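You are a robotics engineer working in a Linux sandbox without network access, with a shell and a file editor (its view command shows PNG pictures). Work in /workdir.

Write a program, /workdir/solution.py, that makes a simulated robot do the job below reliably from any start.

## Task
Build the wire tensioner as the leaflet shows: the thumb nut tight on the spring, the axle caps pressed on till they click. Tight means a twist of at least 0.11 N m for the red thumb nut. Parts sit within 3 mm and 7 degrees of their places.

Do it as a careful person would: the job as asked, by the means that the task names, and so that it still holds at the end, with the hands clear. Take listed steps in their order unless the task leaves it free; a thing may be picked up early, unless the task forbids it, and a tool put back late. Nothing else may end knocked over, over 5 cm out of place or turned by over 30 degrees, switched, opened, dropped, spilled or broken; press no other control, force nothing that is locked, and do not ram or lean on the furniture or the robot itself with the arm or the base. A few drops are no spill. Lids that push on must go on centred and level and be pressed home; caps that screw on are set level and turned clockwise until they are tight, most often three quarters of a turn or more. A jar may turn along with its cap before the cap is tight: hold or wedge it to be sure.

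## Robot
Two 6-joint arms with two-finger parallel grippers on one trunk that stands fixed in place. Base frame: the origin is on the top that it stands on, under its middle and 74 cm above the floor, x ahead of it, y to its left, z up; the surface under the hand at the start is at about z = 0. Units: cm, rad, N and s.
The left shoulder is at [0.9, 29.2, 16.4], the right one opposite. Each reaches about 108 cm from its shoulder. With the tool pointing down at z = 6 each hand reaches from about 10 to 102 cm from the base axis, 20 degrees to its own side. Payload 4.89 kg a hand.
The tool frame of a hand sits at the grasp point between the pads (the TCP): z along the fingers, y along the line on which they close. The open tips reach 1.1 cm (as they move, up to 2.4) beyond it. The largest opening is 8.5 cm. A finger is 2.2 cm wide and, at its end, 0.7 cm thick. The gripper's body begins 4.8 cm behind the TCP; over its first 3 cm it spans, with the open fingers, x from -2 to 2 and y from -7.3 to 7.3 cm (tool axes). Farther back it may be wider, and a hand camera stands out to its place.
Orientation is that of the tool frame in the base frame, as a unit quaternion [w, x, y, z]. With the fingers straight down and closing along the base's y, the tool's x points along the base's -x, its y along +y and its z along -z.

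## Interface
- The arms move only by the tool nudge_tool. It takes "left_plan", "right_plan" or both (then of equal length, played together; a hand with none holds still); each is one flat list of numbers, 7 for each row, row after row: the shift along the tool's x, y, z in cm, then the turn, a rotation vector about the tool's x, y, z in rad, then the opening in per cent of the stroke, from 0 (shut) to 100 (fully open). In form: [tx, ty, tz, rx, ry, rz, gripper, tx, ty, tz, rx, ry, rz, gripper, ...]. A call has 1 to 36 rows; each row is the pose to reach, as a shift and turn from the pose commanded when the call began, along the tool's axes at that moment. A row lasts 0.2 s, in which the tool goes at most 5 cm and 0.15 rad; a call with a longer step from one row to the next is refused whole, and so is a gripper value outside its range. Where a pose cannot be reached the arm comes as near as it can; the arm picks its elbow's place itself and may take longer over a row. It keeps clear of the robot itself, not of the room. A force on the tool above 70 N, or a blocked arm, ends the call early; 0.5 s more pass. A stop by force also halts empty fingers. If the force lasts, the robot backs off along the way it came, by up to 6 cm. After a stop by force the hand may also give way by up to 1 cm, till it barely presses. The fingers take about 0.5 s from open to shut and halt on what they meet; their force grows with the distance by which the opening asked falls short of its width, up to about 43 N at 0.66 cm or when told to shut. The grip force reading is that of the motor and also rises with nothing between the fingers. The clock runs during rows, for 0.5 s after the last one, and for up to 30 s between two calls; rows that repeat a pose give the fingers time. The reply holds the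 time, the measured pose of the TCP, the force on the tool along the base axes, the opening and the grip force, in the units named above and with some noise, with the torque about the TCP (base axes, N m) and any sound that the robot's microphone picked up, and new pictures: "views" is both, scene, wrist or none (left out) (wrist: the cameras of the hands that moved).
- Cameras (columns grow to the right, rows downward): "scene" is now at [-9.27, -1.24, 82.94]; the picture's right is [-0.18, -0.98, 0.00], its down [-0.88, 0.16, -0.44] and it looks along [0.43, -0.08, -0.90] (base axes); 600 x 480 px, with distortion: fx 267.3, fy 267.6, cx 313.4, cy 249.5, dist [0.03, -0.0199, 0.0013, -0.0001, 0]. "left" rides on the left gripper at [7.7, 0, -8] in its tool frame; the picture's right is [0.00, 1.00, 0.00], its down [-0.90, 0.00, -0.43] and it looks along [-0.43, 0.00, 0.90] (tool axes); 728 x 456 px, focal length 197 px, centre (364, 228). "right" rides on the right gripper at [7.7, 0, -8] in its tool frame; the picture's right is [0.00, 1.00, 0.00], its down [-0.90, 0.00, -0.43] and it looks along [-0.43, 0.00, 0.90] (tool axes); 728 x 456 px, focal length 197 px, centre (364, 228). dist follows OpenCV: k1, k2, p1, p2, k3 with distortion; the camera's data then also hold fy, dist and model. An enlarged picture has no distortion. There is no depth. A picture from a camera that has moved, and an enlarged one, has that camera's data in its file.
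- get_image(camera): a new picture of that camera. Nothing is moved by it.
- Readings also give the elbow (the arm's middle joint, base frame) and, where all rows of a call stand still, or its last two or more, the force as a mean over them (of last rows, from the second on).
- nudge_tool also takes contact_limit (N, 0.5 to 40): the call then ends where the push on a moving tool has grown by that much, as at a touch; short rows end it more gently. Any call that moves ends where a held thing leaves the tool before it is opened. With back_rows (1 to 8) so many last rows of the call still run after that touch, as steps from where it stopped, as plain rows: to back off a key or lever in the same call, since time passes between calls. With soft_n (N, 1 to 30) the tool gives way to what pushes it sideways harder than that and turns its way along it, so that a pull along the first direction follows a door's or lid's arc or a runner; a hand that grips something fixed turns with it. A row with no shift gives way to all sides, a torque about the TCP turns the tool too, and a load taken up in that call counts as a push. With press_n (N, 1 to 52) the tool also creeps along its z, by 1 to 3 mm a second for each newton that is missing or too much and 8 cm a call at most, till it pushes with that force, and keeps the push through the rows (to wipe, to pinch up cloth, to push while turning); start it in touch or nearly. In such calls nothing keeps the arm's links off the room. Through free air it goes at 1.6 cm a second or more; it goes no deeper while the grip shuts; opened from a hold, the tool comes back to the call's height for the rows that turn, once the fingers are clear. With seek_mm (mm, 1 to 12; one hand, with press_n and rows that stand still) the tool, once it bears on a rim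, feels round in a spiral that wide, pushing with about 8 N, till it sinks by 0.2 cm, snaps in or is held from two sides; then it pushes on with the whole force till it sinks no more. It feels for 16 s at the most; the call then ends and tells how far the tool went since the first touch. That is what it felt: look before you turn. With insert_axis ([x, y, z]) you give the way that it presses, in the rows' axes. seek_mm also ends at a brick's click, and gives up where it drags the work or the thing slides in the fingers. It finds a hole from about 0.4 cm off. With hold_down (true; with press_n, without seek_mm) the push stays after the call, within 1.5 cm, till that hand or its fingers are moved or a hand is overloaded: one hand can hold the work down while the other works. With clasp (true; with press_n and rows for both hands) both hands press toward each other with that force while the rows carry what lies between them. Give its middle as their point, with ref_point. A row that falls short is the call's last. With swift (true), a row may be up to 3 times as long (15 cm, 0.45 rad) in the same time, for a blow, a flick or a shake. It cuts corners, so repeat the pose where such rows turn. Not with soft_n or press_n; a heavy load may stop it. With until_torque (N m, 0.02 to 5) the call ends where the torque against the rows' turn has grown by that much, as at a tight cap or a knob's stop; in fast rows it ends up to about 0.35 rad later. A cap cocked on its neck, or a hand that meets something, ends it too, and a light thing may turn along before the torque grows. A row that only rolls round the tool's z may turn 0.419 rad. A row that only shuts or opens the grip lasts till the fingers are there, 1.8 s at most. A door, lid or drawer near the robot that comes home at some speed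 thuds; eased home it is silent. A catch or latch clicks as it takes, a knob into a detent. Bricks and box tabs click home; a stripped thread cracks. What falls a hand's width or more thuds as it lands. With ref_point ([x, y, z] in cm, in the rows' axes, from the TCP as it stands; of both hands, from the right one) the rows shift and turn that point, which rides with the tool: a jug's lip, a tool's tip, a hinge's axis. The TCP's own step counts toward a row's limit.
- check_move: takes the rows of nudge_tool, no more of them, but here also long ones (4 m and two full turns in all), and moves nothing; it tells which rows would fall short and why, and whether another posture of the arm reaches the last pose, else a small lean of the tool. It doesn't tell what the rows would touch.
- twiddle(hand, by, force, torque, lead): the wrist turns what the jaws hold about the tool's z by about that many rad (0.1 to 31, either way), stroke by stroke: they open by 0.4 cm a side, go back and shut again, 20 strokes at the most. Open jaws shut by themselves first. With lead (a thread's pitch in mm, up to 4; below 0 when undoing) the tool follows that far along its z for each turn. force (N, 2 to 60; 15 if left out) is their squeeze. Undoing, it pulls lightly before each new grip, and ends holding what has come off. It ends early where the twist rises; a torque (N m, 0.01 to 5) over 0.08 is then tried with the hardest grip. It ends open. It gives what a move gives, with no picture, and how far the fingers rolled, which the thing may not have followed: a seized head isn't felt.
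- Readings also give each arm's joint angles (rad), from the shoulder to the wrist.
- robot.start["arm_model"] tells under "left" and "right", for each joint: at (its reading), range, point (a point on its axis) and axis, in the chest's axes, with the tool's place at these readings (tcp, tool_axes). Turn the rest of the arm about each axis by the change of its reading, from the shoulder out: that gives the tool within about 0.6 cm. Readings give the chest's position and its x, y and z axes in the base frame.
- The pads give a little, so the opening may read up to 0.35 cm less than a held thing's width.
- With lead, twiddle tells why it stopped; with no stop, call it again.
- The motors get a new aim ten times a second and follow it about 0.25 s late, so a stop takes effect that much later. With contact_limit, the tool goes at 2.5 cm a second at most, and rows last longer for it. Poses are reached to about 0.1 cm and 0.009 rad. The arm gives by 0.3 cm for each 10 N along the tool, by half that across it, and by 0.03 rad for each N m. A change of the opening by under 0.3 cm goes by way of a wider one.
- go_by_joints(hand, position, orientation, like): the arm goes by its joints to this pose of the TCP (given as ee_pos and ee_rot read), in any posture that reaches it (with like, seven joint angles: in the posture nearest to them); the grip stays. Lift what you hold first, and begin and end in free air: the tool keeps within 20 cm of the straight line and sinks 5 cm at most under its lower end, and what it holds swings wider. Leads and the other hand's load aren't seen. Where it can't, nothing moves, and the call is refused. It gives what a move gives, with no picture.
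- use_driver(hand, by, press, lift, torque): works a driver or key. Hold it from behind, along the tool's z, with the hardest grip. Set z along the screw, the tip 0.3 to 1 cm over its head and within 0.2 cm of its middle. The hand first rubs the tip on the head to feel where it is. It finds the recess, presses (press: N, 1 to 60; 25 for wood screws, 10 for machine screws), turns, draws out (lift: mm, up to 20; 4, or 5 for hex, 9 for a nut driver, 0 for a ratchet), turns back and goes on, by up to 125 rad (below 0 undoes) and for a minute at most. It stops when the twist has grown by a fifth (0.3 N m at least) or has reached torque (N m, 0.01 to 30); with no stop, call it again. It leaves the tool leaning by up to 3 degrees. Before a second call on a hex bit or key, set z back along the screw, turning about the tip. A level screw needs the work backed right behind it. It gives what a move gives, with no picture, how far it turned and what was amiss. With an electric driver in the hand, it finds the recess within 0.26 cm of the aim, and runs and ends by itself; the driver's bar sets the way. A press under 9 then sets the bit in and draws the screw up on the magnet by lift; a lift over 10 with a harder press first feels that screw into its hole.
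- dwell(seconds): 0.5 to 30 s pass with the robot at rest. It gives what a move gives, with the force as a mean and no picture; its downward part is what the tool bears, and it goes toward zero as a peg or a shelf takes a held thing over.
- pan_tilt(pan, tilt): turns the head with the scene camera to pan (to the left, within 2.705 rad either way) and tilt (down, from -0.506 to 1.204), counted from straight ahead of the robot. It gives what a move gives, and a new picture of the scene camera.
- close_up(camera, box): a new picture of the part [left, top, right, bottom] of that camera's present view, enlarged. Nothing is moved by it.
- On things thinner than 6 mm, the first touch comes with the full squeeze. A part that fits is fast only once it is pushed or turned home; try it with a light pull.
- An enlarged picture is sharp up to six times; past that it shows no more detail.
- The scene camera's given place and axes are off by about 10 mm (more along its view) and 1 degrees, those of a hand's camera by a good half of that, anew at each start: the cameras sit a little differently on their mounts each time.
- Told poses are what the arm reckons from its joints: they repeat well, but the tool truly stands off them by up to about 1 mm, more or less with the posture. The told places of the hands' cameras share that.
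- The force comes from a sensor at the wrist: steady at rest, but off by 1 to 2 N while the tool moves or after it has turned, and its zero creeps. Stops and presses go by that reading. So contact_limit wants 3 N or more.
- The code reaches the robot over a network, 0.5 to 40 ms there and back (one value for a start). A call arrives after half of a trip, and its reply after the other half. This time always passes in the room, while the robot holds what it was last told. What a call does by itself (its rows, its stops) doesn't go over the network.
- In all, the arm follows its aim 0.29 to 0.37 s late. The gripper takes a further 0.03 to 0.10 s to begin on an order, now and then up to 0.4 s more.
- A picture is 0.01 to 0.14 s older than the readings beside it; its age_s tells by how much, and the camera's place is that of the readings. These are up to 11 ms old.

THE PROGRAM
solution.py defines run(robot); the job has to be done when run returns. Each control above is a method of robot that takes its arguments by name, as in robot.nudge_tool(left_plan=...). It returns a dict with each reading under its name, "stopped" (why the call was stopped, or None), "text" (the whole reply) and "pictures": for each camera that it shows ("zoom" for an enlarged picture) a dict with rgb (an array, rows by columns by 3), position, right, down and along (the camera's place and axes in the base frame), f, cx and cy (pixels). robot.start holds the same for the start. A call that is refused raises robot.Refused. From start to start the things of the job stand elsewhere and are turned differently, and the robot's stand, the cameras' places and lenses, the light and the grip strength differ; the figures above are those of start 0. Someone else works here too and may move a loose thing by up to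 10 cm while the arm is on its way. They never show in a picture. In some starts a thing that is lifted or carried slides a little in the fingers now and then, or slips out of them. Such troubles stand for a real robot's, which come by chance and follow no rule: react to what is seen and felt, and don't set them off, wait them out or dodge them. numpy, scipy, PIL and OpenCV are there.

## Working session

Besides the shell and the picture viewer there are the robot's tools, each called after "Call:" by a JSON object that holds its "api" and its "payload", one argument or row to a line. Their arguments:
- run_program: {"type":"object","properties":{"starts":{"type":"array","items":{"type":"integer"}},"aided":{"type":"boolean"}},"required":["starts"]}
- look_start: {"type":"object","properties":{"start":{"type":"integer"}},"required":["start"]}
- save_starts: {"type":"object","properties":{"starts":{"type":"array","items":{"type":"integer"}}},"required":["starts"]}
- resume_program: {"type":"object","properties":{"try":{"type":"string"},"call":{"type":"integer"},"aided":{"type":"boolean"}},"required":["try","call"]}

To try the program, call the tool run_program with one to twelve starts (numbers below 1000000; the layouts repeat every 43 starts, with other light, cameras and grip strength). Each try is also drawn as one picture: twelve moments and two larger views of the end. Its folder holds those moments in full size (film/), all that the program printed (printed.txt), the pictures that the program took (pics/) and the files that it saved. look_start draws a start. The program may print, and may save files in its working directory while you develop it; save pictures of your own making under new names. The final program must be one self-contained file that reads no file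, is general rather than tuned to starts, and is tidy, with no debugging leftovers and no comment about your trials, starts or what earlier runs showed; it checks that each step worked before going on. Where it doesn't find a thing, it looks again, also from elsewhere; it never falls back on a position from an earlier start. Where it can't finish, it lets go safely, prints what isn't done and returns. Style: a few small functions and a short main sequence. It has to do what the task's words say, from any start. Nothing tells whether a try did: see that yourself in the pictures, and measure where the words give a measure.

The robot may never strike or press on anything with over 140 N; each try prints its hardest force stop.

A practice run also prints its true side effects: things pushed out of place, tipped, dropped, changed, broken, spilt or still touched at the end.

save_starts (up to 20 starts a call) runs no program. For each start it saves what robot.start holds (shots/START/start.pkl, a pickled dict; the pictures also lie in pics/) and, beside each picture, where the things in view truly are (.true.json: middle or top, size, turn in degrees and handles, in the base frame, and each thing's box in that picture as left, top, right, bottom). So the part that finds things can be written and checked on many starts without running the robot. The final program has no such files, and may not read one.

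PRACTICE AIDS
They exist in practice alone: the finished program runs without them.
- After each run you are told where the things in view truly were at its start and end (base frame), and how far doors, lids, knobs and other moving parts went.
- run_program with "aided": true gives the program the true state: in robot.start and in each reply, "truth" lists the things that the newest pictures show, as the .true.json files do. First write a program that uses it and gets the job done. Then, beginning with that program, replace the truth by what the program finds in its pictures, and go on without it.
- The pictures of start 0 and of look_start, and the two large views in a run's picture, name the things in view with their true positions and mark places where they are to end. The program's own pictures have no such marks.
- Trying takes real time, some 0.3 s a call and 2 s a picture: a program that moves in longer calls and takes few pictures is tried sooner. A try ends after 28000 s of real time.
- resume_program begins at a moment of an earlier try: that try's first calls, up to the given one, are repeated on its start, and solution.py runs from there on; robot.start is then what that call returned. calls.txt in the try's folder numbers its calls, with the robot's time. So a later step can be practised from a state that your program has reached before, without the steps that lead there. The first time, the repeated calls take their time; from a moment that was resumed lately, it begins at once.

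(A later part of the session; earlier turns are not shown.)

```bash
cd /workdir && cat src/e_finding.py src/f_planning.py
```

```text
# ---------------------------------------------------------------- finding things

CELL = 0.1
COLOURS = ("red", "yellow", "dark", "beige", "steel")
LIKELY, SURE = 0.15, 0.42


def table_colour(view):
    pixels = view.rgb.reshape(-1, 3)
    red, green, blue = pixels.T
    return np.median(pixels[(green > 1.12 * red) & (green > 1.03 * blue) & (green > 40)], 0)


def search(shape, T, views, half, yaws, blur, keep=4):
    """The poses near T, standing on the table, at which the shape fits the views best."""
    steps = np.arange(-half, half + 0.01, blur * 1.5)
    shifts, found = grid(steps, steps, [0]), []
    for yaw in yaws:
        scores = match(shape, T @ about(Z, yaw), views, blur, shifts)
        found.append((scores.max(), pose(shifts[scores.argmax()]) @ T @ about(Z, yaw)))
    found.sort(key=lambda entry: -entry[0])
    return [fit(shape, T, views, 3 * blur, (2, 2, 0, 0, 0, 0.2)) for _, T in found[:keep]]


def find_fixture(shape, T, views, half=10.0):
    poses = search(shape, T, views, half, np.linspace(-0.6, 0.6, 17), 0.4)
    return max((Thing(shape, T, match(shape, T, views, 0.12)[0]) for T in poses), key=lambda thing: thing.score)


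def ground(fixtures, points):
    """The height of the surface under the points: the table, a board or the plate."""
    height = np.zeros(len(points))
    for thing in fixtures:
        slab = thing.solids[0]
        if thing.shape is not LEAFLET:
            over = slab.distance(points * [1, 1, 0] + slab.T[2, 3] * Z) <= 0
            height[over] = slab.T[2, 3] + slab.half[2]
    return height


def widened(mask, reach):
    size = 2 * round(reach / CELL) + 1
    return cv2.dilate(mask.astype(np.uint8), cv2.getStructuringElement(cv2.MORPH_ELLIPSE, (size, size))) > 0


def hull(mask):
    cells = np.zeros(mask.shape, np.uint8)
    if mask.any():
        cv2.fillConvexPoly(cells, cv2.convexHull(cv2.findNonZero(mask.astype(np.uint8))), 1)
    return cells > 0


def smoothed(image, reach):
    return cv2.GaussianBlur(image.astype(np.float32), (0, 0), reach / CELL)


class Chart:
    """A view laid flat on the table round a place; for each colour, where it shows and where it could."""

    def __init__(self, view, middle, half, fixtures, known):
        xs, ys = (np.arange(middle[k] - half[k], middle[k] + half[k], CELL) for k in (0, 1))
        self.view, self.eye = view, place_of(view.camera)
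        self.points = np.stack(np.broadcast_arrays(xs[:, None], ys, 0.0), -1)
        soft = cv2.GaussianBlur(view.rgb, (0, 0), max(0.7, 0.06 * view.scale(middle)))
        red, green, blue = np.log((sample(soft, view.project(self.points)) + 3) / (view.arm.table + 3)).transpose(2, 0, 1)
        light, warm, cool = (red + green + blue) / 3, red - green, blue - green
        slabs = [thing.solids[0] for thing in fixtures if thing.shape is not LEAFLET]
        table = ~self.shadow(slabs)
        tops = self.shadow([Solid(slab.T @ pose(slab.half * Z), slab.half * [1, 1, 0] + 0.02) for slab in slabs])
        off_table = ~hull(~widened(table & ((np.hypot(warm, cool) > 0.12) | (light < -0.6)), 0.5))
        covered = off_table | ~view.frames(self.points) | self.shadow(view.gripper + MAST + BASES + FAR_CORNERS)
        uprights = self.shadow([solid for solid in solids_of([*fixtures, *known]) if solid not in slabs])
        plain = ~widened(covered | uprights, 0.4) & ~(widened(~table, 0.3) & widened(~tops, 0.3))
        sharp = np.hypot(*np.gradient(smoothed(light, 0.06), CELL)) * ~widened(~plain, 0.1)
        self.open = {"dark": plain, "beige": plain, "steel": plain}
        for colour in ("red", "yellow"):
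            alike = [thing for thing in known if thing.shape.colour == colour]
            leaflet = [thing for thing in fixtures if thing.shape is LEAFLET]
            self.open[colour] = ~widened(covered | self.shadow(solids_of(alike + leaflet)), 0.4)
        self.masks = {"red": warm > 0.8, "yellow": (cool < -0.35) & (warm > 0.15),
                      "dark": (light < -0.35) & (cool > 0.07),
                      "beige": (warm - cool > 0.145) & (warm < 0.45) & (cool > -0.15) & (light > -0.4),
                      "steel": ~widened(~widened(plain & ((sharp > 0.55) | (table & (warm > 0.13))), 0.5), 0.5)}

    def shadow(self, solids):
        """The cells that the solids hide."""
        cells = np.zeros(self.points.shape[:2], np.uint8)
        for solid in solids:
            points = corners(solid, 2 + int(solid.half[2])) - self.eye
            points = points[points[:, 2] < -1]
            flat = (self.eye - points * self.eye[2] / points[:, 2:] - self.points[0, 0])[:, 1::-1]
            if len(flat):
                cv2.fillConvexPoly(cells, cv2.convexHull(np.int32(flat * 16 / CELL)), 1, shift=4)
        return cells > 0

    def near(self, point, reach):
        return norm(self.points - point, axis=-1) < reach

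    def lifted(self, point, height):
        """The point at that height on the line of sight to a point of the table."""
        return point + (self.eye - point) * height / self.eye[2]

    def agreement(self, thing, mask):
        """How well the mask fills the thing's outline and ends there, from 0 to 1."""
        inside, free = self.shadow(thing.solids), self.open[thing.shape.colour]
        margin = 0.6 if thing.shape.colour == "steel" else 0.2
        around = widened(inside, margin + 0.4) & ~widened(inside, margin)
        fill, spill = ((mask & cells & free).sum() / ((cells & free).sum() + 10) for cells in (inside, around))
        return min(fill / 0.8, 1) * (1 - spill / 2)


def attitudes(kind):
    """Groups of ways in which a part may rest: upright, on the edge of something, upside down and lying."""
    ends = [UPRIGHT] if kind.reversible else [UPRIGHT, INVERTED]
    if not kind.is_round:
        return [*(about(Z, circle(24)[:12]) @ end for end in ends),
                *(about(Z, circle(24)) @ LYING @ about(Z, roll) for roll in (0, np.pi / 2))]
    return [*(end[None] for end in ends), *(about(Z, circle(8)) @ about(Y, 0.4) @ end for end in ends),
            about(Z, circle(20)[:10 * len(ends)]) @ LYING]


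def rest_height(kind, T):
    return -(kind.corners @ T[2, :3]).min()


def settled(kind, T, views, fixtures):
    """The pose put flat on the ground and fitted there, where it nearly is so."""
    if kind.is_round:
        T = pose(place_of(T), np.arctan2(T[1, 2], T[0, 2]) * Z) @ about(Y, tilt_of(T))
    face = np.round(T[2, :3] * 0.51)
    flat = T @ pose(turn=np.cross(face, T[2, :3]))
    flat[2, 3] = rest_height(kind, flat) + ground(fixtures, place_of(T)[None])[0]
    if face @ T[2, :3] < np.cos(0.11) or abs(flat[2, 3] - T[2, 3]) > 0.5:
        return T
    return fit(kind, flat, views, 0.25, (1, 1, 0, 0, 0, 0.2), others=solids_of(fixtures))


def rough_fit(kind, T, chart, views):
    """The pose shifted across and along the chart's line of sight to where it fits best, and how well."""
    across = grid(*[np.linspace(-1, 1, 11)] * 2, [0])
    T = pose(across[match(kind, T, [chart.view], 0.14, across).argmax()]) @ T
    along = np.outer([0, -0.3, 0.3, -0.6, 0.6, -0.9, 0.9], unit(chart.eye - place_of(T)))
    scores = match(kind, T, views, 0.12, along) - 0.03 * norm(along, axis=1)
    return Thing(kind, pose(along[scores.argmax()]) @ T, scores.max())


def likelihood(kind, T, fixtures):
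    """Less than 1 for a pose that is off the ground, sunk into it or upside down."""
    points = apply(T, kind.corners)
    afloat = (points[:, 2] - ground(fixtures, points)).min()
    doubt = (0.3 if afloat > 0 else 0.6) * (1 - np.exp(-(afloat / 0.5) ** 2))
    return (1 - doubt) * (0.9 if tilt_of(T) > 2.4 and not kind.reversible else 1)


def best_first(things):
    return sorted(things, key=lambda thing: -thing.score)


def locate(kind, chart, mask, seed, views, fixtures):
    """The part of that kind which fits best at a seed of the chart's mask."""
    for _ in range(4):
        seed = chart.points[mask & chart.near(seed, kind.height / 4 + kind.radius + 0.5)].mean(0)
    blocks = [solid for solid in solids_of(fixtures) if solid.distance(seed) < 8]
    floor, things = ground(fixtures, chart.lifted(seed, 1.5)[None])[0], []
    for group in attitudes(kind):
        poses = [pose(chart.lifted(seed, floor + rest_height(kind, T))) @ T for T in group]
        for rough in best_first(rough_fit(kind, T, chart, views) for T in poses)[:2]:
            T = fit(kind, rough.T, views, 0.35, (0.5, 0.5, 0.2, 0.2, 0.2, 0.2), others=blocks)
            T = settled(kind, T, views, fixtures)
            score = match(kind, T, views, 0.04, others=blocks)[0] * likelihood(kind, T, fixtures)
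            things.append(Thing(kind, T, score * chart.agreement(Thing(kind, T), mask)))
    return best_first(things)[0]


def distinct(things):
    """The things without those that lie within a surer one, the surest first."""
    kept = []
    for thing in best_first(things):
        if distance(solids_of(kept), thing.place) > 0.3:
            kept.append(thing)
    return kept


def find_parts(charts, kinds, fixtures):
    """The parts that the charts show, the surest first."""
    found = []
    for colour, chart in itertools.product(COLOURS, charts):
        choice = [kind for kind in kinds if kind.colour == colour]
        sure = [thing for thing in found if thing.score > SURE or thing.shape.colour == colour]
        mask = chart.masks[colour] & chart.open[colour] & ~widened(chart.shadow(solids_of(sure)), 0.5)
        for _ in range(6 if choice else 0):
            density = smoothed(mask, 0.4)
            if density.max() < 0.55:
                break
            seed = chart.points.reshape(-1, 3)[density.argmax()]
            views = [c.view for c in charts if c is chart or c.view.shows(chart.lifted(seed, 1.2)[None])[0]]
            thing = best_first(locate(kind, chart, mask, seed, views, fixtures) for kind in choice)[0]
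            mask = mask & ~chart.near(seed, 1.2)
            if thing.score > LIKELY:
                found.append(thing)
                mask &= ~widened(chart.shadow(thing.solids), 0.5)
    return distinct(found)

# ---------------------------------------------------------------- planning moves and grasps

TABLE = box(400, 400, -10, 0)
SPARE_GAP, MOST_LEAN = 1.0, 1.1
Plan = namedtuple("Plan", "cost hold width")


class Bench:
    """The two arms, and what is known of the things on the table."""

    def __init__(self, robot):
        self.arms = [Arm(robot, name) for name in SIDES]
        self.arm = None
        self.furniture, self.loose, self.done = [], [], []
        self.last_seen = None  # where the part now wanted last was
        self.tried = Counter()  # how often each way of fetching it has been tried

    @property
    def other_arm(self):
        return self.arms[self.arm is self.arms[0]]

    @property
    def fixtures(self):
        return ([] if self.arm.plate is None else [Thing(PLATE, self.arm.plate)]) + self.furniture

    @property
    def fitted(self):
        return [Thing(step.kind, step.pose(self.arm.plate, step.seat)) for step in self.done]

    @property
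    def wanted(self):
        return [kind for kind in KINDS if any(step.kind is kind for step in STEPS[len(self.done):])]

    def obstacles(self, but=None):
        things = [*self.fixtures, *self.fitted, *self.loose]
        return [TABLE, *MAST, *FAR_CORNERS, *solids_of(thing for thing in things if thing is not but)]


def gap_to(solids, balls):
    """The least gap between each set of balls and the solids."""
    points = balls[..., :3].reshape(-1, 3)
    middle, reach = (points.max(0) + points.min(0)) / 2, norm(np.ptp(points, axis=0)) / 2 + balls[..., 3].max() + 2
    near = [solid for solid in solids if solid.distance(middle) < reach]
    return (distance(near, balls[..., :3]) - balls[..., 3]).min(-1)


def room(arm, T, gap, solids, held=None):
    """How much more room the arm has at each tool pose than it needs."""
    posture, parked = Posture(arm.side, T), Posture(-arm.side, polar_pose(-arm.side, *PARKED)[None])
    tips = finger_balls(gap)
    if held is not None:
        tips = np.concatenate([tips, np.pad(apply(held.T, held.shape.corners), ((0, 0), (0, 1)))])
    hand, upper = in_base(T, hand_balls(gap)), posture.upper_balls()
    moving = np.concatenate([hand, posture.lower_balls()], 1)
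    gaps = [gap_to(solids + BASES, in_base(T, tips)) - 0.1, gap_to(solids, moving) - 0.3, gap_to(solids, upper) - 1,
            gap_to(BASES, moving) - 1, ball_gaps(hand, upper) - 1, 54 - (np.abs(hand[..., 1]) + hand[..., 3]).max(1),
            ball_gaps(moving, np.concatenate([parked.upper_balls(), parked.lower_balls()], 1)) - 1]
    return np.min([*gaps, posture.leeway], 0)


def awkwardness(arm, T, spare):
    """A cost for tool poses that lean, have little room, or are far round from the present one."""
    roll = Posture(arm.side, T).roll
    swing = np.abs(roll - Posture(arm.side, arm.tool[None]).roll)
    return tilt_of(T @ DOWN) + 0.5 * np.maximum(1 - spare, 0) + 0.05 * swing + np.maximum(np.abs(roll) - 2.4, 0)


def routes(start, goal):
    """Lists of way points from start to goal, the shortest first."""
    options = [[goal]]
    for height in (0, 9, 13.5, 19, 27, 36):
        up, over = raised(start, height), raised(goal, height)
        level = max(up[2, 3], over[2, 3])
        options += [[up, over, goal], [raised(up, level), raised(over, level), goal]]
        for x, y, like in itertools.product((17, 26, 35), np.linspace(start[1, 3], goal[1, 3], 3), (up, over)):
            options.append([up, pose([x, y, level] - place_of(like)) @ like, over, goal])
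    return sorted(options, key=lambda way: norm(np.diff(place_of(np.array([start, *way])), axis=0), axis=1).sum())


def joined(side, start, way, step):
    ends = [start, *way]
    return np.concatenate([line(side, a, b, step) for a, b in zip(ends, way) if b is way[-1] or not np.allclose(a, b)])


def travel(bench, goal, then=()):
    """Takes the hand to the goal by a clear way, if there is one from which it can also reach the further poses."""
    arm, solids = bench.arm, bench.obstacles()
    gap = max(arm.opening, arm.read("finger_gap"))
    cramped = min(room(arm, arm.tool[None], gap, solids, arm.held)[0], 0)
    refusals = 0
    for margin, way in itertools.product((1.0, 0.0), routes(arm.tool, goal)):
        path = joined(arm.side, arm.tool, way, 1.5)
        from_start, to_goal = (norm(place_of(path - end), axis=1) for end in (arm.tool, goal))
        need = np.minimum(np.minimum(cramped + 0.15 * from_start, 0.15 * to_goal), margin) - 0.05
        if (room(arm, path, gap, solids, arm.held) >= need).all():
            if arm.can_follow([*path, *then]):
                arm.follow(joined(arm.side, arm.tool, way, 2.5 if arm.held else 4.0))
                return True
            refusals += 1
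            if refusals == 3:
                break
    return False


def go_to_one(bench, poses, costs):
    """Takes the hand to the cheapest of the poses that it can get to."""
    arm = bench.arm
    spare = room(arm, poses, arm.opening, bench.obstacles(), arm.held)
    costs = costs + awkwardness(arm, poses, spare)
    if not any(travel(bench, poses[n]) for n in [n for n in np.argsort(costs) if spare[n] > 0.3 and costs[n] < 50][:6]):
        raise NoWay(f"the {arm.name} arm finds no way")


def holds(kind):
    """For each width across which a part can be held: tool poses in the part's frame, and their costs."""
    across = 0.4 if kind is GUIDE else 0.8 * kind.radius
    ways = [(*kind.band, about(Z, circle(24 if kind.is_round else 2)), 0),
            (kind.height, -across, across, about(X, np.array([-1, 1]) * np.pi / 2), 3)]
    if kind is GUIDE:
        ways.append((1.1, 0.2, 1.3, about(Z, np.array([-1, 1]) * np.pi / 2), 1))
    if kind is DISC:
        ways.append((2 * kind.radius, -0.7, -0.35, about(Z, circle(24)), 3))
    for width, low, high, frames, extra in ways:
        pitch, aside, depth = grid(circle(24), np.linspace(-1.05, 1.05, 7), np.arange(-0.6, 1.1, 0.1)).T
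        along = np.linspace(low - high, high - low, 21) / 2
        inside = depth[:, None] + np.outer(np.cos(pitch), along)
        on_pad = (inside > 0.05) & (np.abs(aside[:, None] + np.outer(np.sin(pitch), along)) < FINGER_HALF_WIDTH - 0.1)
        contact = on_pad.mean(1) * (high - low)
        cost = extra + 3 * np.maximum(1 - contact / min(high - low, 1.3), 0) + np.abs(aside)
        good = (contact > 0.3) & ((inside.min(1) < 0.05) | (depth < 0.45))
        tools = DOWN @ about(Y, pitch) @ pose(np.outer(-aside, X) + np.outer(depth - tip_reach(width), Z))
        yield width, products(pose((low + high) / 2 * Z), frames, tools[good]), np.tile(cost[good], len(frames))


def placings(bench, arm, targets, hold, width, but=None):
    """Those poses for a held part at which the hand has room, with their costs, the best first."""
    tools = targets @ hold
    level = (tilt_of(tools @ DOWN) < MOST_LEAN) & (np.abs(tools[:, 2, 1]) < 0.4)
    if not level.any():
        return []
    targets, tools, solids = targets[level], tools[level], bench.obstacles(but)
    spare = np.min([room(arm, pose(up * Z) @ tools, gap, solids)
                    for up, gap in ((0, width), (0, width + SPARE_GAP), (3, width + SPARE_GAP))], 0)
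    wide = gap_to(solids, in_base(pose(0.3 * Z) @ tools, finger_balls(width + 2 * SPARE_GAP) * [1.5, 1, 1, 1]))
    costs = awkwardness(arm, tools, np.minimum(wide, 1)) + tilt_of(tools @ DOWN)
    return [(costs[n], targets[n]) for n in np.argsort(costs) if spare[n] >= 0]


def grasps(part, targets, solids):
    """The holds for which the fingers have room round the part, and which could set it like the targets."""
    ups = np.unique(targets[:, 2, :3].round(3), axis=0)
    for width, poses, costs in holds(part.shape):
        tools = part.T @ poses
        lean, later_lean = tilt_of(tools @ DOWN), np.arccos(np.clip(-poses[:, :3, 2] @ ups.T, -1, 1)).min(1)
        good = (np.maximum(lean, later_lean) < MOST_LEAN) & (np.abs(tools[:, 2, 1]) < 0.55)
        if good.any():
            poses, tools, costs = poses[good], tools[good], (costs + lean + 2 * later_lean)[good]
            clear = np.minimum(gap_to(solids, in_base(tools, finger_balls(width))),
                               gap_to(solids + part.solids, in_base(tools, finger_balls(width + SPARE_GAP))))
            wide = gap_to(solids, in_base(tools, finger_balls(width + 2 * SPARE_GAP) * [1.3, 1, 1, 1]))
            costs = costs + 1.5 * (wide < 0.1) + 0.5 * (clear < 0.17)
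            yield from (Plan(costs[n], poses[n], width) for n in np.flatnonzero(clear > 0.11))


def plans(bench, arm, part, targets):
    """Grasps of the part from which the arm can take it to one of the targets, roughly the best first."""
    solids, placeable = bench.obstacles(part), {}
    options = sorted(grasps(part, targets, solids), key=lambda plan: plan.cost)
    for first in range(0, len(options), 200):
        batch = options[first:first + 200]
        tools, gap = part.T @ np.array([plan.hold for plan in batch]), max(plan.width for plan in batch) + SPARE_GAP
        low, middle, high = (room(arm, pose(up * Z) @ tools, gap, solids) for up in (0.3, 2, 4))
        costs = [plan.cost for plan in batch] + awkwardness(arm, tools, middle)
        for n in [n for n in np.argsort(costs) if min(low[n], high[n]) >= 0]:
            _, hold, width = batch[n]
            seat_in_hand = (width, *inv(hold)[:3, 2:].round(2).ravel())
            if seat_in_hand not in placeable:
                placeable[seat_in_hand] = bool(placings(bench, arm, targets, hold, width, part))
            if placeable[seat_in_hand]:
                yield Plan(costs[n], hold, width)


def free_places(bench, arm, but=None):
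    """A few level places, well clear of other things and handy for the arm."""
    places, patch = grid(np.arange(14, 41, 2), np.arange(-30, 31, 2), [0]), grid(*[np.arange(-5, 6)] * 2, [0])
    places[:, 2] = ground(bench.fixtures, places)
    points, spread = places[:, None] + patch, norm(patch, axis=1)
    uneven = ground(bench.fixtures, points.reshape(-1, 3)).reshape(len(places), -1) != places[:, 2:]
    blocked = uneven | (distance(bench.obstacles(but), points + 0.5 * Z) < 0.45)
    clear = np.where(blocked, spread, 6).min(1)
    costs = 0.04 * np.abs(arm.range_to(places) - 52) + 0.02 * norm(places - place_of(arm.tool), axis=1) - clear
    costs += 9 * (places[:, 2] > 1)
    chosen = []
    for place in places[np.argsort(costs)]:
        if len(chosen) < 3 and all(norm(place - other) > 9 for other in chosen):
            chosen.append(place)
    return np.array(chosen)


def resting_poses(bench, arm, kind, attitude, but=None):
    """Poses in which a part can be set down at a free place with that attitude."""
    turns = products(about(Z, circle(8 if tilt_of(attitude) or not kind.is_round else 1)), attitude, kind.symmetries)
    places = free_places(bench, arm, but) + (rest_height(kind, turns[0]) + 0.05) * Z
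    return products(pose(places), turns)
```

```bash
cd /workdir && cat src/g_job.py
```

```text
# ---------------------------------------------------------------- the steps of the leaflet

class Step(namedtuple("Step", "kind at mouth seat")):
    """A part, the post that it goes on, and the heights of its foot at the post's mouth and on its seat."""

    @property
    def entered(self):
        """With its foot below this height the part is on the post."""
        return self.mouth - (0.42 if self.kind is NUT else 0.5)

    def pose(self, plate, foot):
        return plate @ pose([*self.at, foot + self.kind.height / 2])

    def targets(self, plate):
        """The poses in which the hand may let go of the part."""
        foot = self.entered - 0.1 if self.kind in (NUT, CAP) else self.seat + 0.2
        return self.pose(plate, foot) @ self.kind.symmetries


STEPS = [Step(GUIDE, SOCKET, SOCKET_TOP, PLATE_TOP),
         Step(FELT, STUD, STUD_TOP, SEAT_TOP),
         Step(FELT, STUD, STUD_TOP, SEAT_TOP + 0.9),
         Step(DISC, STUD, STUD_TOP, SEAT_TOP + 1.8),
         Step(SPRING, STUD, STUD_TOP, SEAT_TOP + 3.0),
         Step(NUT, STUD, STUD_TOP, SEAT_TOP + 4.8),
         Step(LARGE_PULLEY, MIDDLE_AXLE, AXLE_TOP, COLLAR_TOP),
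         Step(SMALL_PULLEY, CORNER_AXLE, AXLE_TOP, COLLAR_TOP),
         Step(CAP, MIDDLE_AXLE, AXLE_TOP, COLLAR_TOP + 1.3),
         Step(CAP, CORNER_AXLE, AXLE_TOP, COLLAR_TOP + 1.3)]
NUT_TORQUE, NUT_LEAD, CAP_FORCE = 0.2, 1.0, 20
ATTEMPTS = 7


# ---------------------------------------------------------------- looking round

def use(bench, arm):
    """Makes that arm the working one and parks the other."""
    if bench.arm is not arm:
        if bench.arm:
            travel(bench, polar_pose(bench.arm.side, *READY))
            bench.arm.park()
        bench.arm = arm
        arm.unpark()


def find_plate(arm):
    """The plate's rough pose, from high above it."""
    arm.table = table_colour(arm.view())
    views = [arm.view([25, 0, 0], 24)]
    poses = search(PLATE, pose([24, 0, 0]), views, 17, circle(36), 0.35, keep=8)
    poses = [fit(PLATE, T, views, 0.6, (2, 2, 2, 0, 0, 0.2)) for T in poses]
    return max(poses, key=lambda T: match(PLATE, T, views, 0.08)[0])


def calibrate(bench, rough):
    """Finds the plate's pose and the camera's mount together, from six sides; tells whether they fit."""
    arm, middle, views = bench.arm, place_of(rough) * [1, 1, 0] + 1.5 * Z, []
    arm.plate, arm.mount = pose(middle * [1, 1, 0], yaw_of(rough) * Z), np.eye(4)
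    for yaw, pitch, back in ((1.5, 0, 2), (0, 0.45, -2), (0, 0, 2), (0, -0.3, 3), (-1.6, 0, 2), (-3, 0, 2)):
        if travel(bench, pose(middle, arm.side * yaw * Z) @ DOWN @ about(Y, pitch) @ pose([-back, 0, -12.5])):
            views.append(arm.view(middle, 8.5))
    if len(views) < 4:
        return False

    def model(numbers):
        return pose([*numbers[:2], 0]) @ arm.plate @ about(Z, numbers[2]), pose(numbers[3:6], numbers[6:])

    spread = [1, 1, 0.1, 1, 1, 1, 0.02, 0.02, 0.02]
    arm.plate, arm.mount = refine(PLATE, views, model, spread, np.geomspace(1.6, 0.05, 14))
    return match(PLATE, arm.plate, views, 0.03)[0] > 0.38


def find_furniture(bench):
    """Finds the boards and the leaflet round the plate."""
    arm = bench.arm
    go_to_one(bench, products(pose(grid([27, 31], [-6, 0, 6], [32, 36])), DOWN), 0)
    views = [arm.view()]
    found = [find_fixture(shape, arm.plate @ pose(place), views, 12)
             for shape, place in ((BRAKE_BOARD, -21.5 * X), (PULLEY_BOARD, 21.5 * X), (LEAFLET, 25 * Y))]
    bench.furniture = [thing for thing in found if thing.score > 0.25 or thing.shape is LEAFLET]


def track_plate(bench):
    """Finds the plate anew from where the hand is, since it may have been shifted."""
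    arm, others = bench.arm, solids_of(bench.fitted + bench.arm.load)
    views = [arm.view(place_of(arm.plate) + 2 * Z, 9)]
    T = fit(PLATE, arm.plate, views, 0.4, (0.3, 0.3, 0, 0, 0, 0.03), others=others)
    lost = match(PLATE, T, views, 0.04, others=others)[0] < 0.25
    if lost:
        arm.straight(raised(arm.tool, 26))
        T = find_fixture(PLATE, arm.plate, [arm.view(place_of(arm.plate), 20)], 12).T
    if lost or norm(place_of(T - arm.plate)) > 0.3:
        bench.other_arm.plate = T
    arm.plate = T
    if lost:
        raise Trouble("the plate is not where it was")


def renew(bench, looks, half):
    """Renews what is known of the parts round places, from pairs of a place and a view of it."""
    views = [view for _, view in looks]
    bench.furniture = [thing if thing.shape is LEAFLET else
                       Thing(thing.shape, fit(thing.shape, thing.T, views, 0.3, (0.2, 0.2, 0, 0, 0, 0.02)))
                       for thing in bench.furniture]
    charts = [Chart(view, place, half, bench.fixtures, bench.fitted) for place, view in looks]
    unseen = [thing for thing in bench.loose
              if not any((np.abs(thing.place - place)[:2] < np.subtract(half, 3)).all() for place, _ in looks)]
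    bench.loose = distinct(find_parts(charts, bench.wanted, bench.fixtures) + unseen)


def survey(bench, side, shift=0.0):
    """Looks over the left or the right half of the table."""
    looks = []
    for x, station in ((44, 40), (23, 26), (2, 15)):
        offsets = grid([0, 5, 10], side * np.array([0, -7, -14, -21]), [0, 5])
        poses = pose(offsets + [station, side * (24 + shift), 30]) @ about(Z, shift / 20) @ DOWN
        go_to_one(bench, poses, norm(offsets, axis=1))
        looks += [(place, bench.arm.view(place, 13)) for place in grid([x], side * np.array([13.5, 40.5]), [0])]
    renew(bench, looks, (13, 17))


def look_at(bench, place, heights, radius, apart_from=()):
    """A view of a place from above, with the camera well away from where it was for the other views."""
    arm = bench.arm
    poses = products(pose(place), about(Z, circle(16)), DOWN, about(Y, np.array([0, 0.3, -0.3, 0.6])),
                     pose(grid([-2], [0], np.negative(heights))))
    eyes = place_of(poses @ CAMERA)
    costs = 0.1 * norm(place_of(poses) - place, axis=1)
    costs += 5 * hidden(eyes, place + Z, solids_of(bench.fixtures + bench.fitted) + MAST + BASES)
    for view in apart_from:
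        costs += 0.5 * np.maximum(11 - norm((eyes - place_of(view.camera))[:, :2], axis=1), 0)
    arm.opening = FULL_GAP
    go_to_one(bench, poses, costs)
    return arm.view(place, radius)


def look_closely(bench, place):
    """Renews what is known of the parts round a place from two near views, and returns these."""
    try:
        views = [look_at(bench, place, [7, 10, 14], 7.5)]
    except NoWay:
        use(bench, bench.other_arm)
        views = [look_at(bench, place, [7, 10, 14, 20], 7.5)]
    views.append(look_at(bench, place, [7, 10, 14, 20], 7.5, views))
    renew(bench, [(place, view) for view in views], (8, 8))
    return views


def use_handy_arm(bench, place):
    """Changes arms if the place is too near to the working arm's base or too far from it."""
    mine, other = (abs(arm.range_to(place) - 55) for arm in (bench.arm, bench.other_arm))
    if mine > max(28, other):
        use(bench, bench.other_arm)


def searches(bench):
    """Looks round where the wanted part last was, at doubtful finds, and over the table from ever new places."""
    if bench.last_seen is not None:
        yield renew(bench, [(bench.last_seen, look_at(bench, bench.last_seen, [20, 25], 16))], (17, 17))
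    for shift in (-6, 6, 0, -12):
        for side in (-bench.arm.side, bench.arm.side):
            yield survey(bench, side, shift)
        for doubtful in [thing for thing in bench.loose if thing.score < SURE][:3]:
            use_handy_arm(bench, doubtful.place)
            yield look_closely(bench, doubtful.place)
        use(bench, bench.other_arm)
        find_furniture(bench)


def inspect(bench, kind):
    """A part of that kind as seen closely from two sides, and the views."""
    misled = []
    for _ in itertools.chain([None], searches(bench)):
        while guesses := [thing for thing in bench.loose if thing.shape is kind
                          and all(norm(thing.place - place) > 1.5 for place in misled)]:
            bench.last_seen = place = best_first(guesses)[0].place
            if not bench.tried:
                use_handy_arm(bench, place)
            views = look_closely(bench, place)
            for part in bench.loose:
                if part.shape is kind and norm(part.place - place) < 4 and part.score > 0.22:
                    bench.loose = [thing for thing in bench.loose
                                   if thing.shape is not kind or thing.score >= min(part.score, SURE)]
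                    return part, views
            misled.append(place)
    raise Trouble(f"no {kind.name} is to be seen")


def foot_height(bench, step):
    """The height at which a view from where the hand is shows the step's part on its post, or None."""
    arm, kind = bench.arm, step.kind
    track_plate(bench)
    T, blocks = step.pose(arm.plate, step.seat), solids_of([*bench.fixtures, *bench.fitted])
    views = [arm.view(place_of(T) + Z, 4)]
    lifts = np.arange(-0.2, step.mouth - step.seat + 0.2, 0.05)
    scores = match(kind, T, views, 0.06, np.outer(lifts, Z), blocks)
    return step.seat + lifts[scores.argmax()] if scores.max() > 0.3 else None


# ---------------------------------------------------------------- handling the parts

def check_held(arm):
    if abs(arm.read("finger_gap") - arm.span) > 0.4:
        raise Trouble(f"the {arm.held.shape.name} is not held as it should be")


def measure_held(arm):
    """Finds anew how the part sits between the fingers; returns how far it has slid."""
    kind, before = arm.held.shape, arm.held.T
    check_held(arm)
    view = arm.view(arm.load[0].place, 3.6)
    shifts, tried = grid(np.linspace(-1.2, 1.2, 17), [0], np.linspace(-0.6, 0.6, 5)), []
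    for turn in (0, -0.25, 0.25):
        T = view.tool @ pose(place_of(before), turn * Y) @ pose(-place_of(before)) @ before
        scores = match(kind, T, [view], 0.1, shifts @ view.tool[:3, :3].T) - 0.1 * norm(shifts, axis=1)
        tried.append(pose(view.tool[:3, :3] @ shifts[scores.argmax()]) @ T)
    poses = [fit(kind, T, [view], 0.3, (0.3, 0.03, 0.1, 0, 0.05, 0), view.tool) for T in [view.tool @ before, *tried]]
    scores = [match(kind, T, [view], 0.04)[0] for T in poses]
    best = np.argmax(np.multiply(scores, [1.15, 1, 1, 1]))
    arm.held = Thing(kind, inv(view.tool) @ poses[best], scores[best])
    return norm(apply(arm.held.T, kind.corners) - apply(before, kind.corners), axis=1).max()


def close_on(arm, kind, T, width):
    """Shuts the fingers on a part at that pose."""
    arm.grip(0)
    if abs(arm.read("finger_gap") - width) > 0.4:
        arm.grip(width + SPARE_GAP)
        raise Trouble(f"the fingers did not shut on the {kind.name} as they should")
    between = inv(arm.tool) @ T
    arm.held, arm.span = Thing(kind, pose(-between[1, 3] * Y) @ between), width


def pick_up(bench, part, views, targets):
    """Takes the part in a grasp that suits the targets."""
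    arm, kind = bench.arm, part.shape
    for plan in itertools.islice(plans(bench, arm, part, targets), 10):
        arm.opening = plan.width + SPARE_GAP
        if travel(bench, pose(4 * Z) @ part.T @ plan.hold, then=[part.T @ plan.hold]):
            break
    else:
        raise NoWay(f"there is no way to the {kind.name}")
    blocks, view = solids_of(bench.fixtures), arm.view(part.place, 3.2)
    T = fit(kind, part.T, [*views, view], 0.15, (0.1, 0.1, 0.02, 0.01, 0.01, 0.02), others=blocks)
    if match(kind, T, [view], 0.05, others=blocks)[0] < 0.5 * match(kind, T, views, 0.05, others=blocks)[0]:
        raise Trouble(f"the {kind.name} has been moved")
    arm.straight(pose(2.5 * Z) @ T @ plan.hold)
    if arm.feel_to(T @ plan.hold) > 0.3:
        raise Trouble(f"the fingers met something beside the {kind.name}")
    if arm.reply["stopped"]:
        arm.straight(pose(0.15 * Z) @ arm.tool)
    close_on(arm, kind, T, plan.width)
    bench.loose.remove(part)
    arm.straight(pose(4 * Z) @ arm.tool, 1.0)
    measure_held(arm)


def carry_over(bench, targets, above):
    """Carries the held part to so far above the best of the targets, and returns that target."""
    arm = bench.arm
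    for _ in range(3):
        hold = inv(arm.held.T)
        for _, target in placings(bench, arm, targets, hold, arm.span)[:8]:
            if travel(bench, pose(above * Z) @ target @ hold, then=[target @ hold]):
                break
        else:
            break
        if measure_held(arm) < 0.35:
            return target
    raise NoWay(f"there is no way to carry the {arm.held.shape.name}")


def let_go(arm, height):
    """Opens the fingers and lifts their tips to that height."""
    arm.grip(max(arm.read("finger_gap"), 1.0) + SPARE_GAP)
    arm.held = None
    arm.straight(raised(arm.tool, height + tip_reach(arm.opening)), 1.5)


def set_down(bench, targets):
    """Sets the held part down at one of the targets."""
    arm = bench.arm
    target = carry_over(bench, targets, 3)
    arm.feel_to(pose(-0.5 * Z) @ target @ inv(arm.held.T), 3)
    arm.straight(pose(0.1 * Z) @ arm.tool)
    bench.loose += arm.load
    bench.last_seen = place_of(target)
    let_go(arm, target[2, 3] + 5)


def best_way(bench, part, step):
    """The arm to take the part with, and either None for straight to its post or poses to set it down in first."""
    best, tipped = (np.inf, None, None, None), about(Y, 1.22) if part.shape is DISC else LYING
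    stages = (0, None), (2, UPRIGHT), (8, tipped), (14, INVERTED)
    for (extra, attitude), arm in itertools.product(stages, (bench.arm, bench.other_arm)):
        way = arm.name, extra
        extra += 0.6 * (arm is not bench.arm) + 0.5 * bench.tried[way] ** 2
        if extra < best[0]:
            stage = None if attitude is None else resting_poses(bench, arm, part.shape, attitude, part)
            plan = next(plans(bench, arm, part, step.targets(arm.plate) if stage is None else stage), None)
            if plan and extra + plan.cost < best[0]:
                best = extra + plan.cost, way, arm, stage
    if best[1] is None:
        raise NoWay(f"there is no way to take the {part.shape.name}")
    return best[1:]


def fetch(bench, step):
    """Picks up the step's part in a grasp in which it can be put on, setting it down in between if need be."""
    for _ in range(7):
        part, views = inspect(bench, step.kind)
        way, arm, stage = best_way(bench, part, step)
        bench.tried[way] += arm is bench.arm
        if arm is not bench.arm:
            use(bench, arm)
        elif stage is None:
            return pick_up(bench, part, views, step.targets(arm.plate))
        else:
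            pick_up(bench, part, views, stage)
            set_down(bench, stage)
    raise Trouble(f"the {step.kind.name} does not come into a fit grasp")


def foot_of(arm):
    return arm.load[0].place[2] - arm.held.shape.height / 2


def push_home(arm, step):
    """Pushes the held part down its post, a cap till it clicks, and lets go of it."""
    if step.kind is CAP:
        arm.press(CAP_FORCE)
    elif step.kind is not NUT and foot_of(arm) > step.seat + 0.2:
        arm.press(14)
    let_go(arm, step.mouth + 2.5)


def put_on(bench, step):
    """Lowers the held part on to its post, feeling for the hole if it does not slide on at once."""
    arm, kind = bench.arm, step.kind
    for _ in range(3):
        targets = step.targets(arm.plate)
        start = step.pose(arm.plate, step.mouth + 1.2)
        spin = inv(targets[0]) @ carry_over(bench, targets, start[2, 3] - targets[0, 2, 3])
        track_plate(bench)
        arm.straight(step.pose(arm.plate, step.mouth + 0.4) @ spin @ inv(arm.held.T))
        check_held(arm)
        arm.feel_to(step.pose(arm.plate, step.seat - 0.4) @ spin @ inv(arm.held.T))
        for options in ({}, {"seek_mm": 5}):
            check_held(arm)
            if foot_of(arm) > step.entered:
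                arm.press(8, **options)
        check_held(arm)
        if foot_of(arm) < step.entered:
            return push_home(arm, step)
        arm.straight(pose(1.4 * Z) @ arm.tool)
    raise Trouble(f"the {kind.name} does not go on")


def over_post(bench, step):
    """Brings the open hand upright over the step's post; returns the height of the part there, or None."""
    arm, kind = bench.arm, step.kind
    arm.opening = gap = kind.band[0] + SPARE_GAP
    spins = about(Z, circle(16 if kind.is_round else 2))
    lowest, poses = (products(arm.plate @ pose([*step.at, tips + tip_reach(gap)]), spins, DOWN)
                     for tips in (step.seat + kind.height - 0.6, step.mouth + 3))
    swings = about(Z, np.array([-1.6, 0, 1.6] if kind is NUT else [0]))
    cramped = np.any([room(arm, lowest @ swing, gap, bench.obstacles()) < 0 for swing in swings], 0)
    go_to_one(bench, poses, 3.0 * cramped)
    return foot_height(bench, step)


def reach_round(arm, step, foot):
    """Lowers the open fingers round the step's part where it is on its post; returns the part's pose."""
    kind = step.kind
    T = step.pose(arm.plate, foot)
    tips = max(kind.height / 2 + kind.band[1] + 0.25, kind.height - 1.0)
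    place = apply(arm.plate, [*step.at, foot + tips + tip_reach(kind.band[0])])
    if arm.feel_to(pose(place, yaw_of(arm.tool @ DOWN) * Z) @ DOWN) > 0.4:
        raise Trouble(f"the fingers do not get round the {kind.name}")
    return T


def tighten(bench, step):
    """Turns the nut down the stud until it is tight on the spring."""
    arm, foot = bench.arm, over_post(bench, step)
    for _ in range(8):
        if foot is None:
            raise Trouble("the thumb nut is not on the stud")
        reach_round(arm, step, foot)
        stopped = arm.call("twiddle", hand=arm.name, by=25, force=15, torque=NUT_TORQUE, lead=NUT_LEAD)
        foot = foot_height(bench, step)
        if stopped and "torque" in stopped and foot and foot < step.seat + 0.3:
            return let_go(arm, step.mouth + 2.5)
    raise Trouble("the thumb nut does not come tight")


def make_fast(bench, step, clicks):
    """Sees to it that the part on its post is down on its seat, and a cap clicked on."""
    arm, foot = bench.arm, foot_height(bench, step)
    if foot is None or foot > step.seat + 0.45 or (step.kind is CAP and arm.clicks == clicks):
        foot = over_post(bench, step)
        if foot is not None and (foot > step.seat + 0.45 or step.kind is CAP):
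            close_on(arm, step.kind, reach_round(arm, step, foot), step.kind.band[0])
            push_home(arm, step)
            foot = foot_height(bench, step)
    if foot is None or foot > step.seat + 0.45:
        raise Trouble(f"the {step.kind.name} does not sit in its place")


def build(bench, step):
    """Fetches the step's part, unless an earlier attempt has left it on its post, puts it on and makes it fast."""
    clicks = bench.arm.clicks
    if not bench.tried or over_post(bench, step) is None:
        fetch(bench, step)
        clicks = bench.arm.clicks
        put_on(bench, step)
        bench.last_seen = apply(bench.arm.plate, [*step.at, 0])
    if step.kind is NUT:
        tighten(bench, step)
    else:
        make_fast(bench, step, clicks)
    bench.done.append(step)
    bench.loose = [thing for thing in bench.loose if thing.shape in bench.wanted or thing.score > SURE]
    bench.tried, bench.last_seen = Counter(), None


def recover(bench):
    """Frees the hand and lifts it; a part that it still holds is set down."""
    arm = bench.arm
    if arm.held:
        bench.last_seen = arm.load[0].place * [1, 1, 0]
    if arm.held and arm.read("finger_gap") > 0.3:
        kind, arm.span = arm.held.shape, arm.read("finger_gap")
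        try:
            arm.straight(raised(arm.tool, 14))
            upright = resting_poses(bench, arm, kind, UPRIGHT)
            set_down(bench, upright if placings(bench, arm, upright, inv(arm.held.T), arm.span) else
                     resting_poses(bench, arm, kind, LYING))
        except Trouble:
            if arm.held and arm.read("finger_gap") > 0.3:
                arm.feel_to(pose(-arm.tool[2, 3] * Z) @ arm.tool, 4)
                bench.last_seen = arm.load[0].place * [1, 1, 0]
    let_go(arm, 11)


def get_bearings(bench, arm):
    """Has the arm find the plate, measure its camera by it, and survey the half of the table across from it."""
    use(bench, arm)
    for place in ([27, 0, 32], [33, 8, 34], [22, -8, 34]):
        arm.straight(raised(arm.tool, 30))
        arm.straight(pose(place) @ DOWN)
        if calibrate(bench, find_plate(arm)):
            find_furniture(bench)
            return survey(bench, -arm.side)
    raise Trouble("the plate is not to be found")


def persist(bench, job, argument):
    """Tries a job several times, freeing the hand after each setback; tells whether it got done."""
    for _ in range(ATTEMPTS):
        try:
            job(bench, argument)
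            return True
        except Trouble as trouble:
            print("setback:", trouble)
        with suppress(Trouble):
            recover(bench)
    return False


def run(robot):
    bench = Bench(robot)
    for arm in bench.arms:
        with suppress(Trouble):
            arm.park()
    if all(persist(bench, get_bearings, arm) for arm in bench.arms):
        all(persist(bench, build, step) for step in STEPS)
    with suppress(Trouble):
        travel(bench, polar_pose(bench.arm.side, *READY))
    left = [step.kind.name for step in STEPS[len(bench.done):]]
    print("not done: " + ", ".join(left) if left else "the wire tensioner is built")
```

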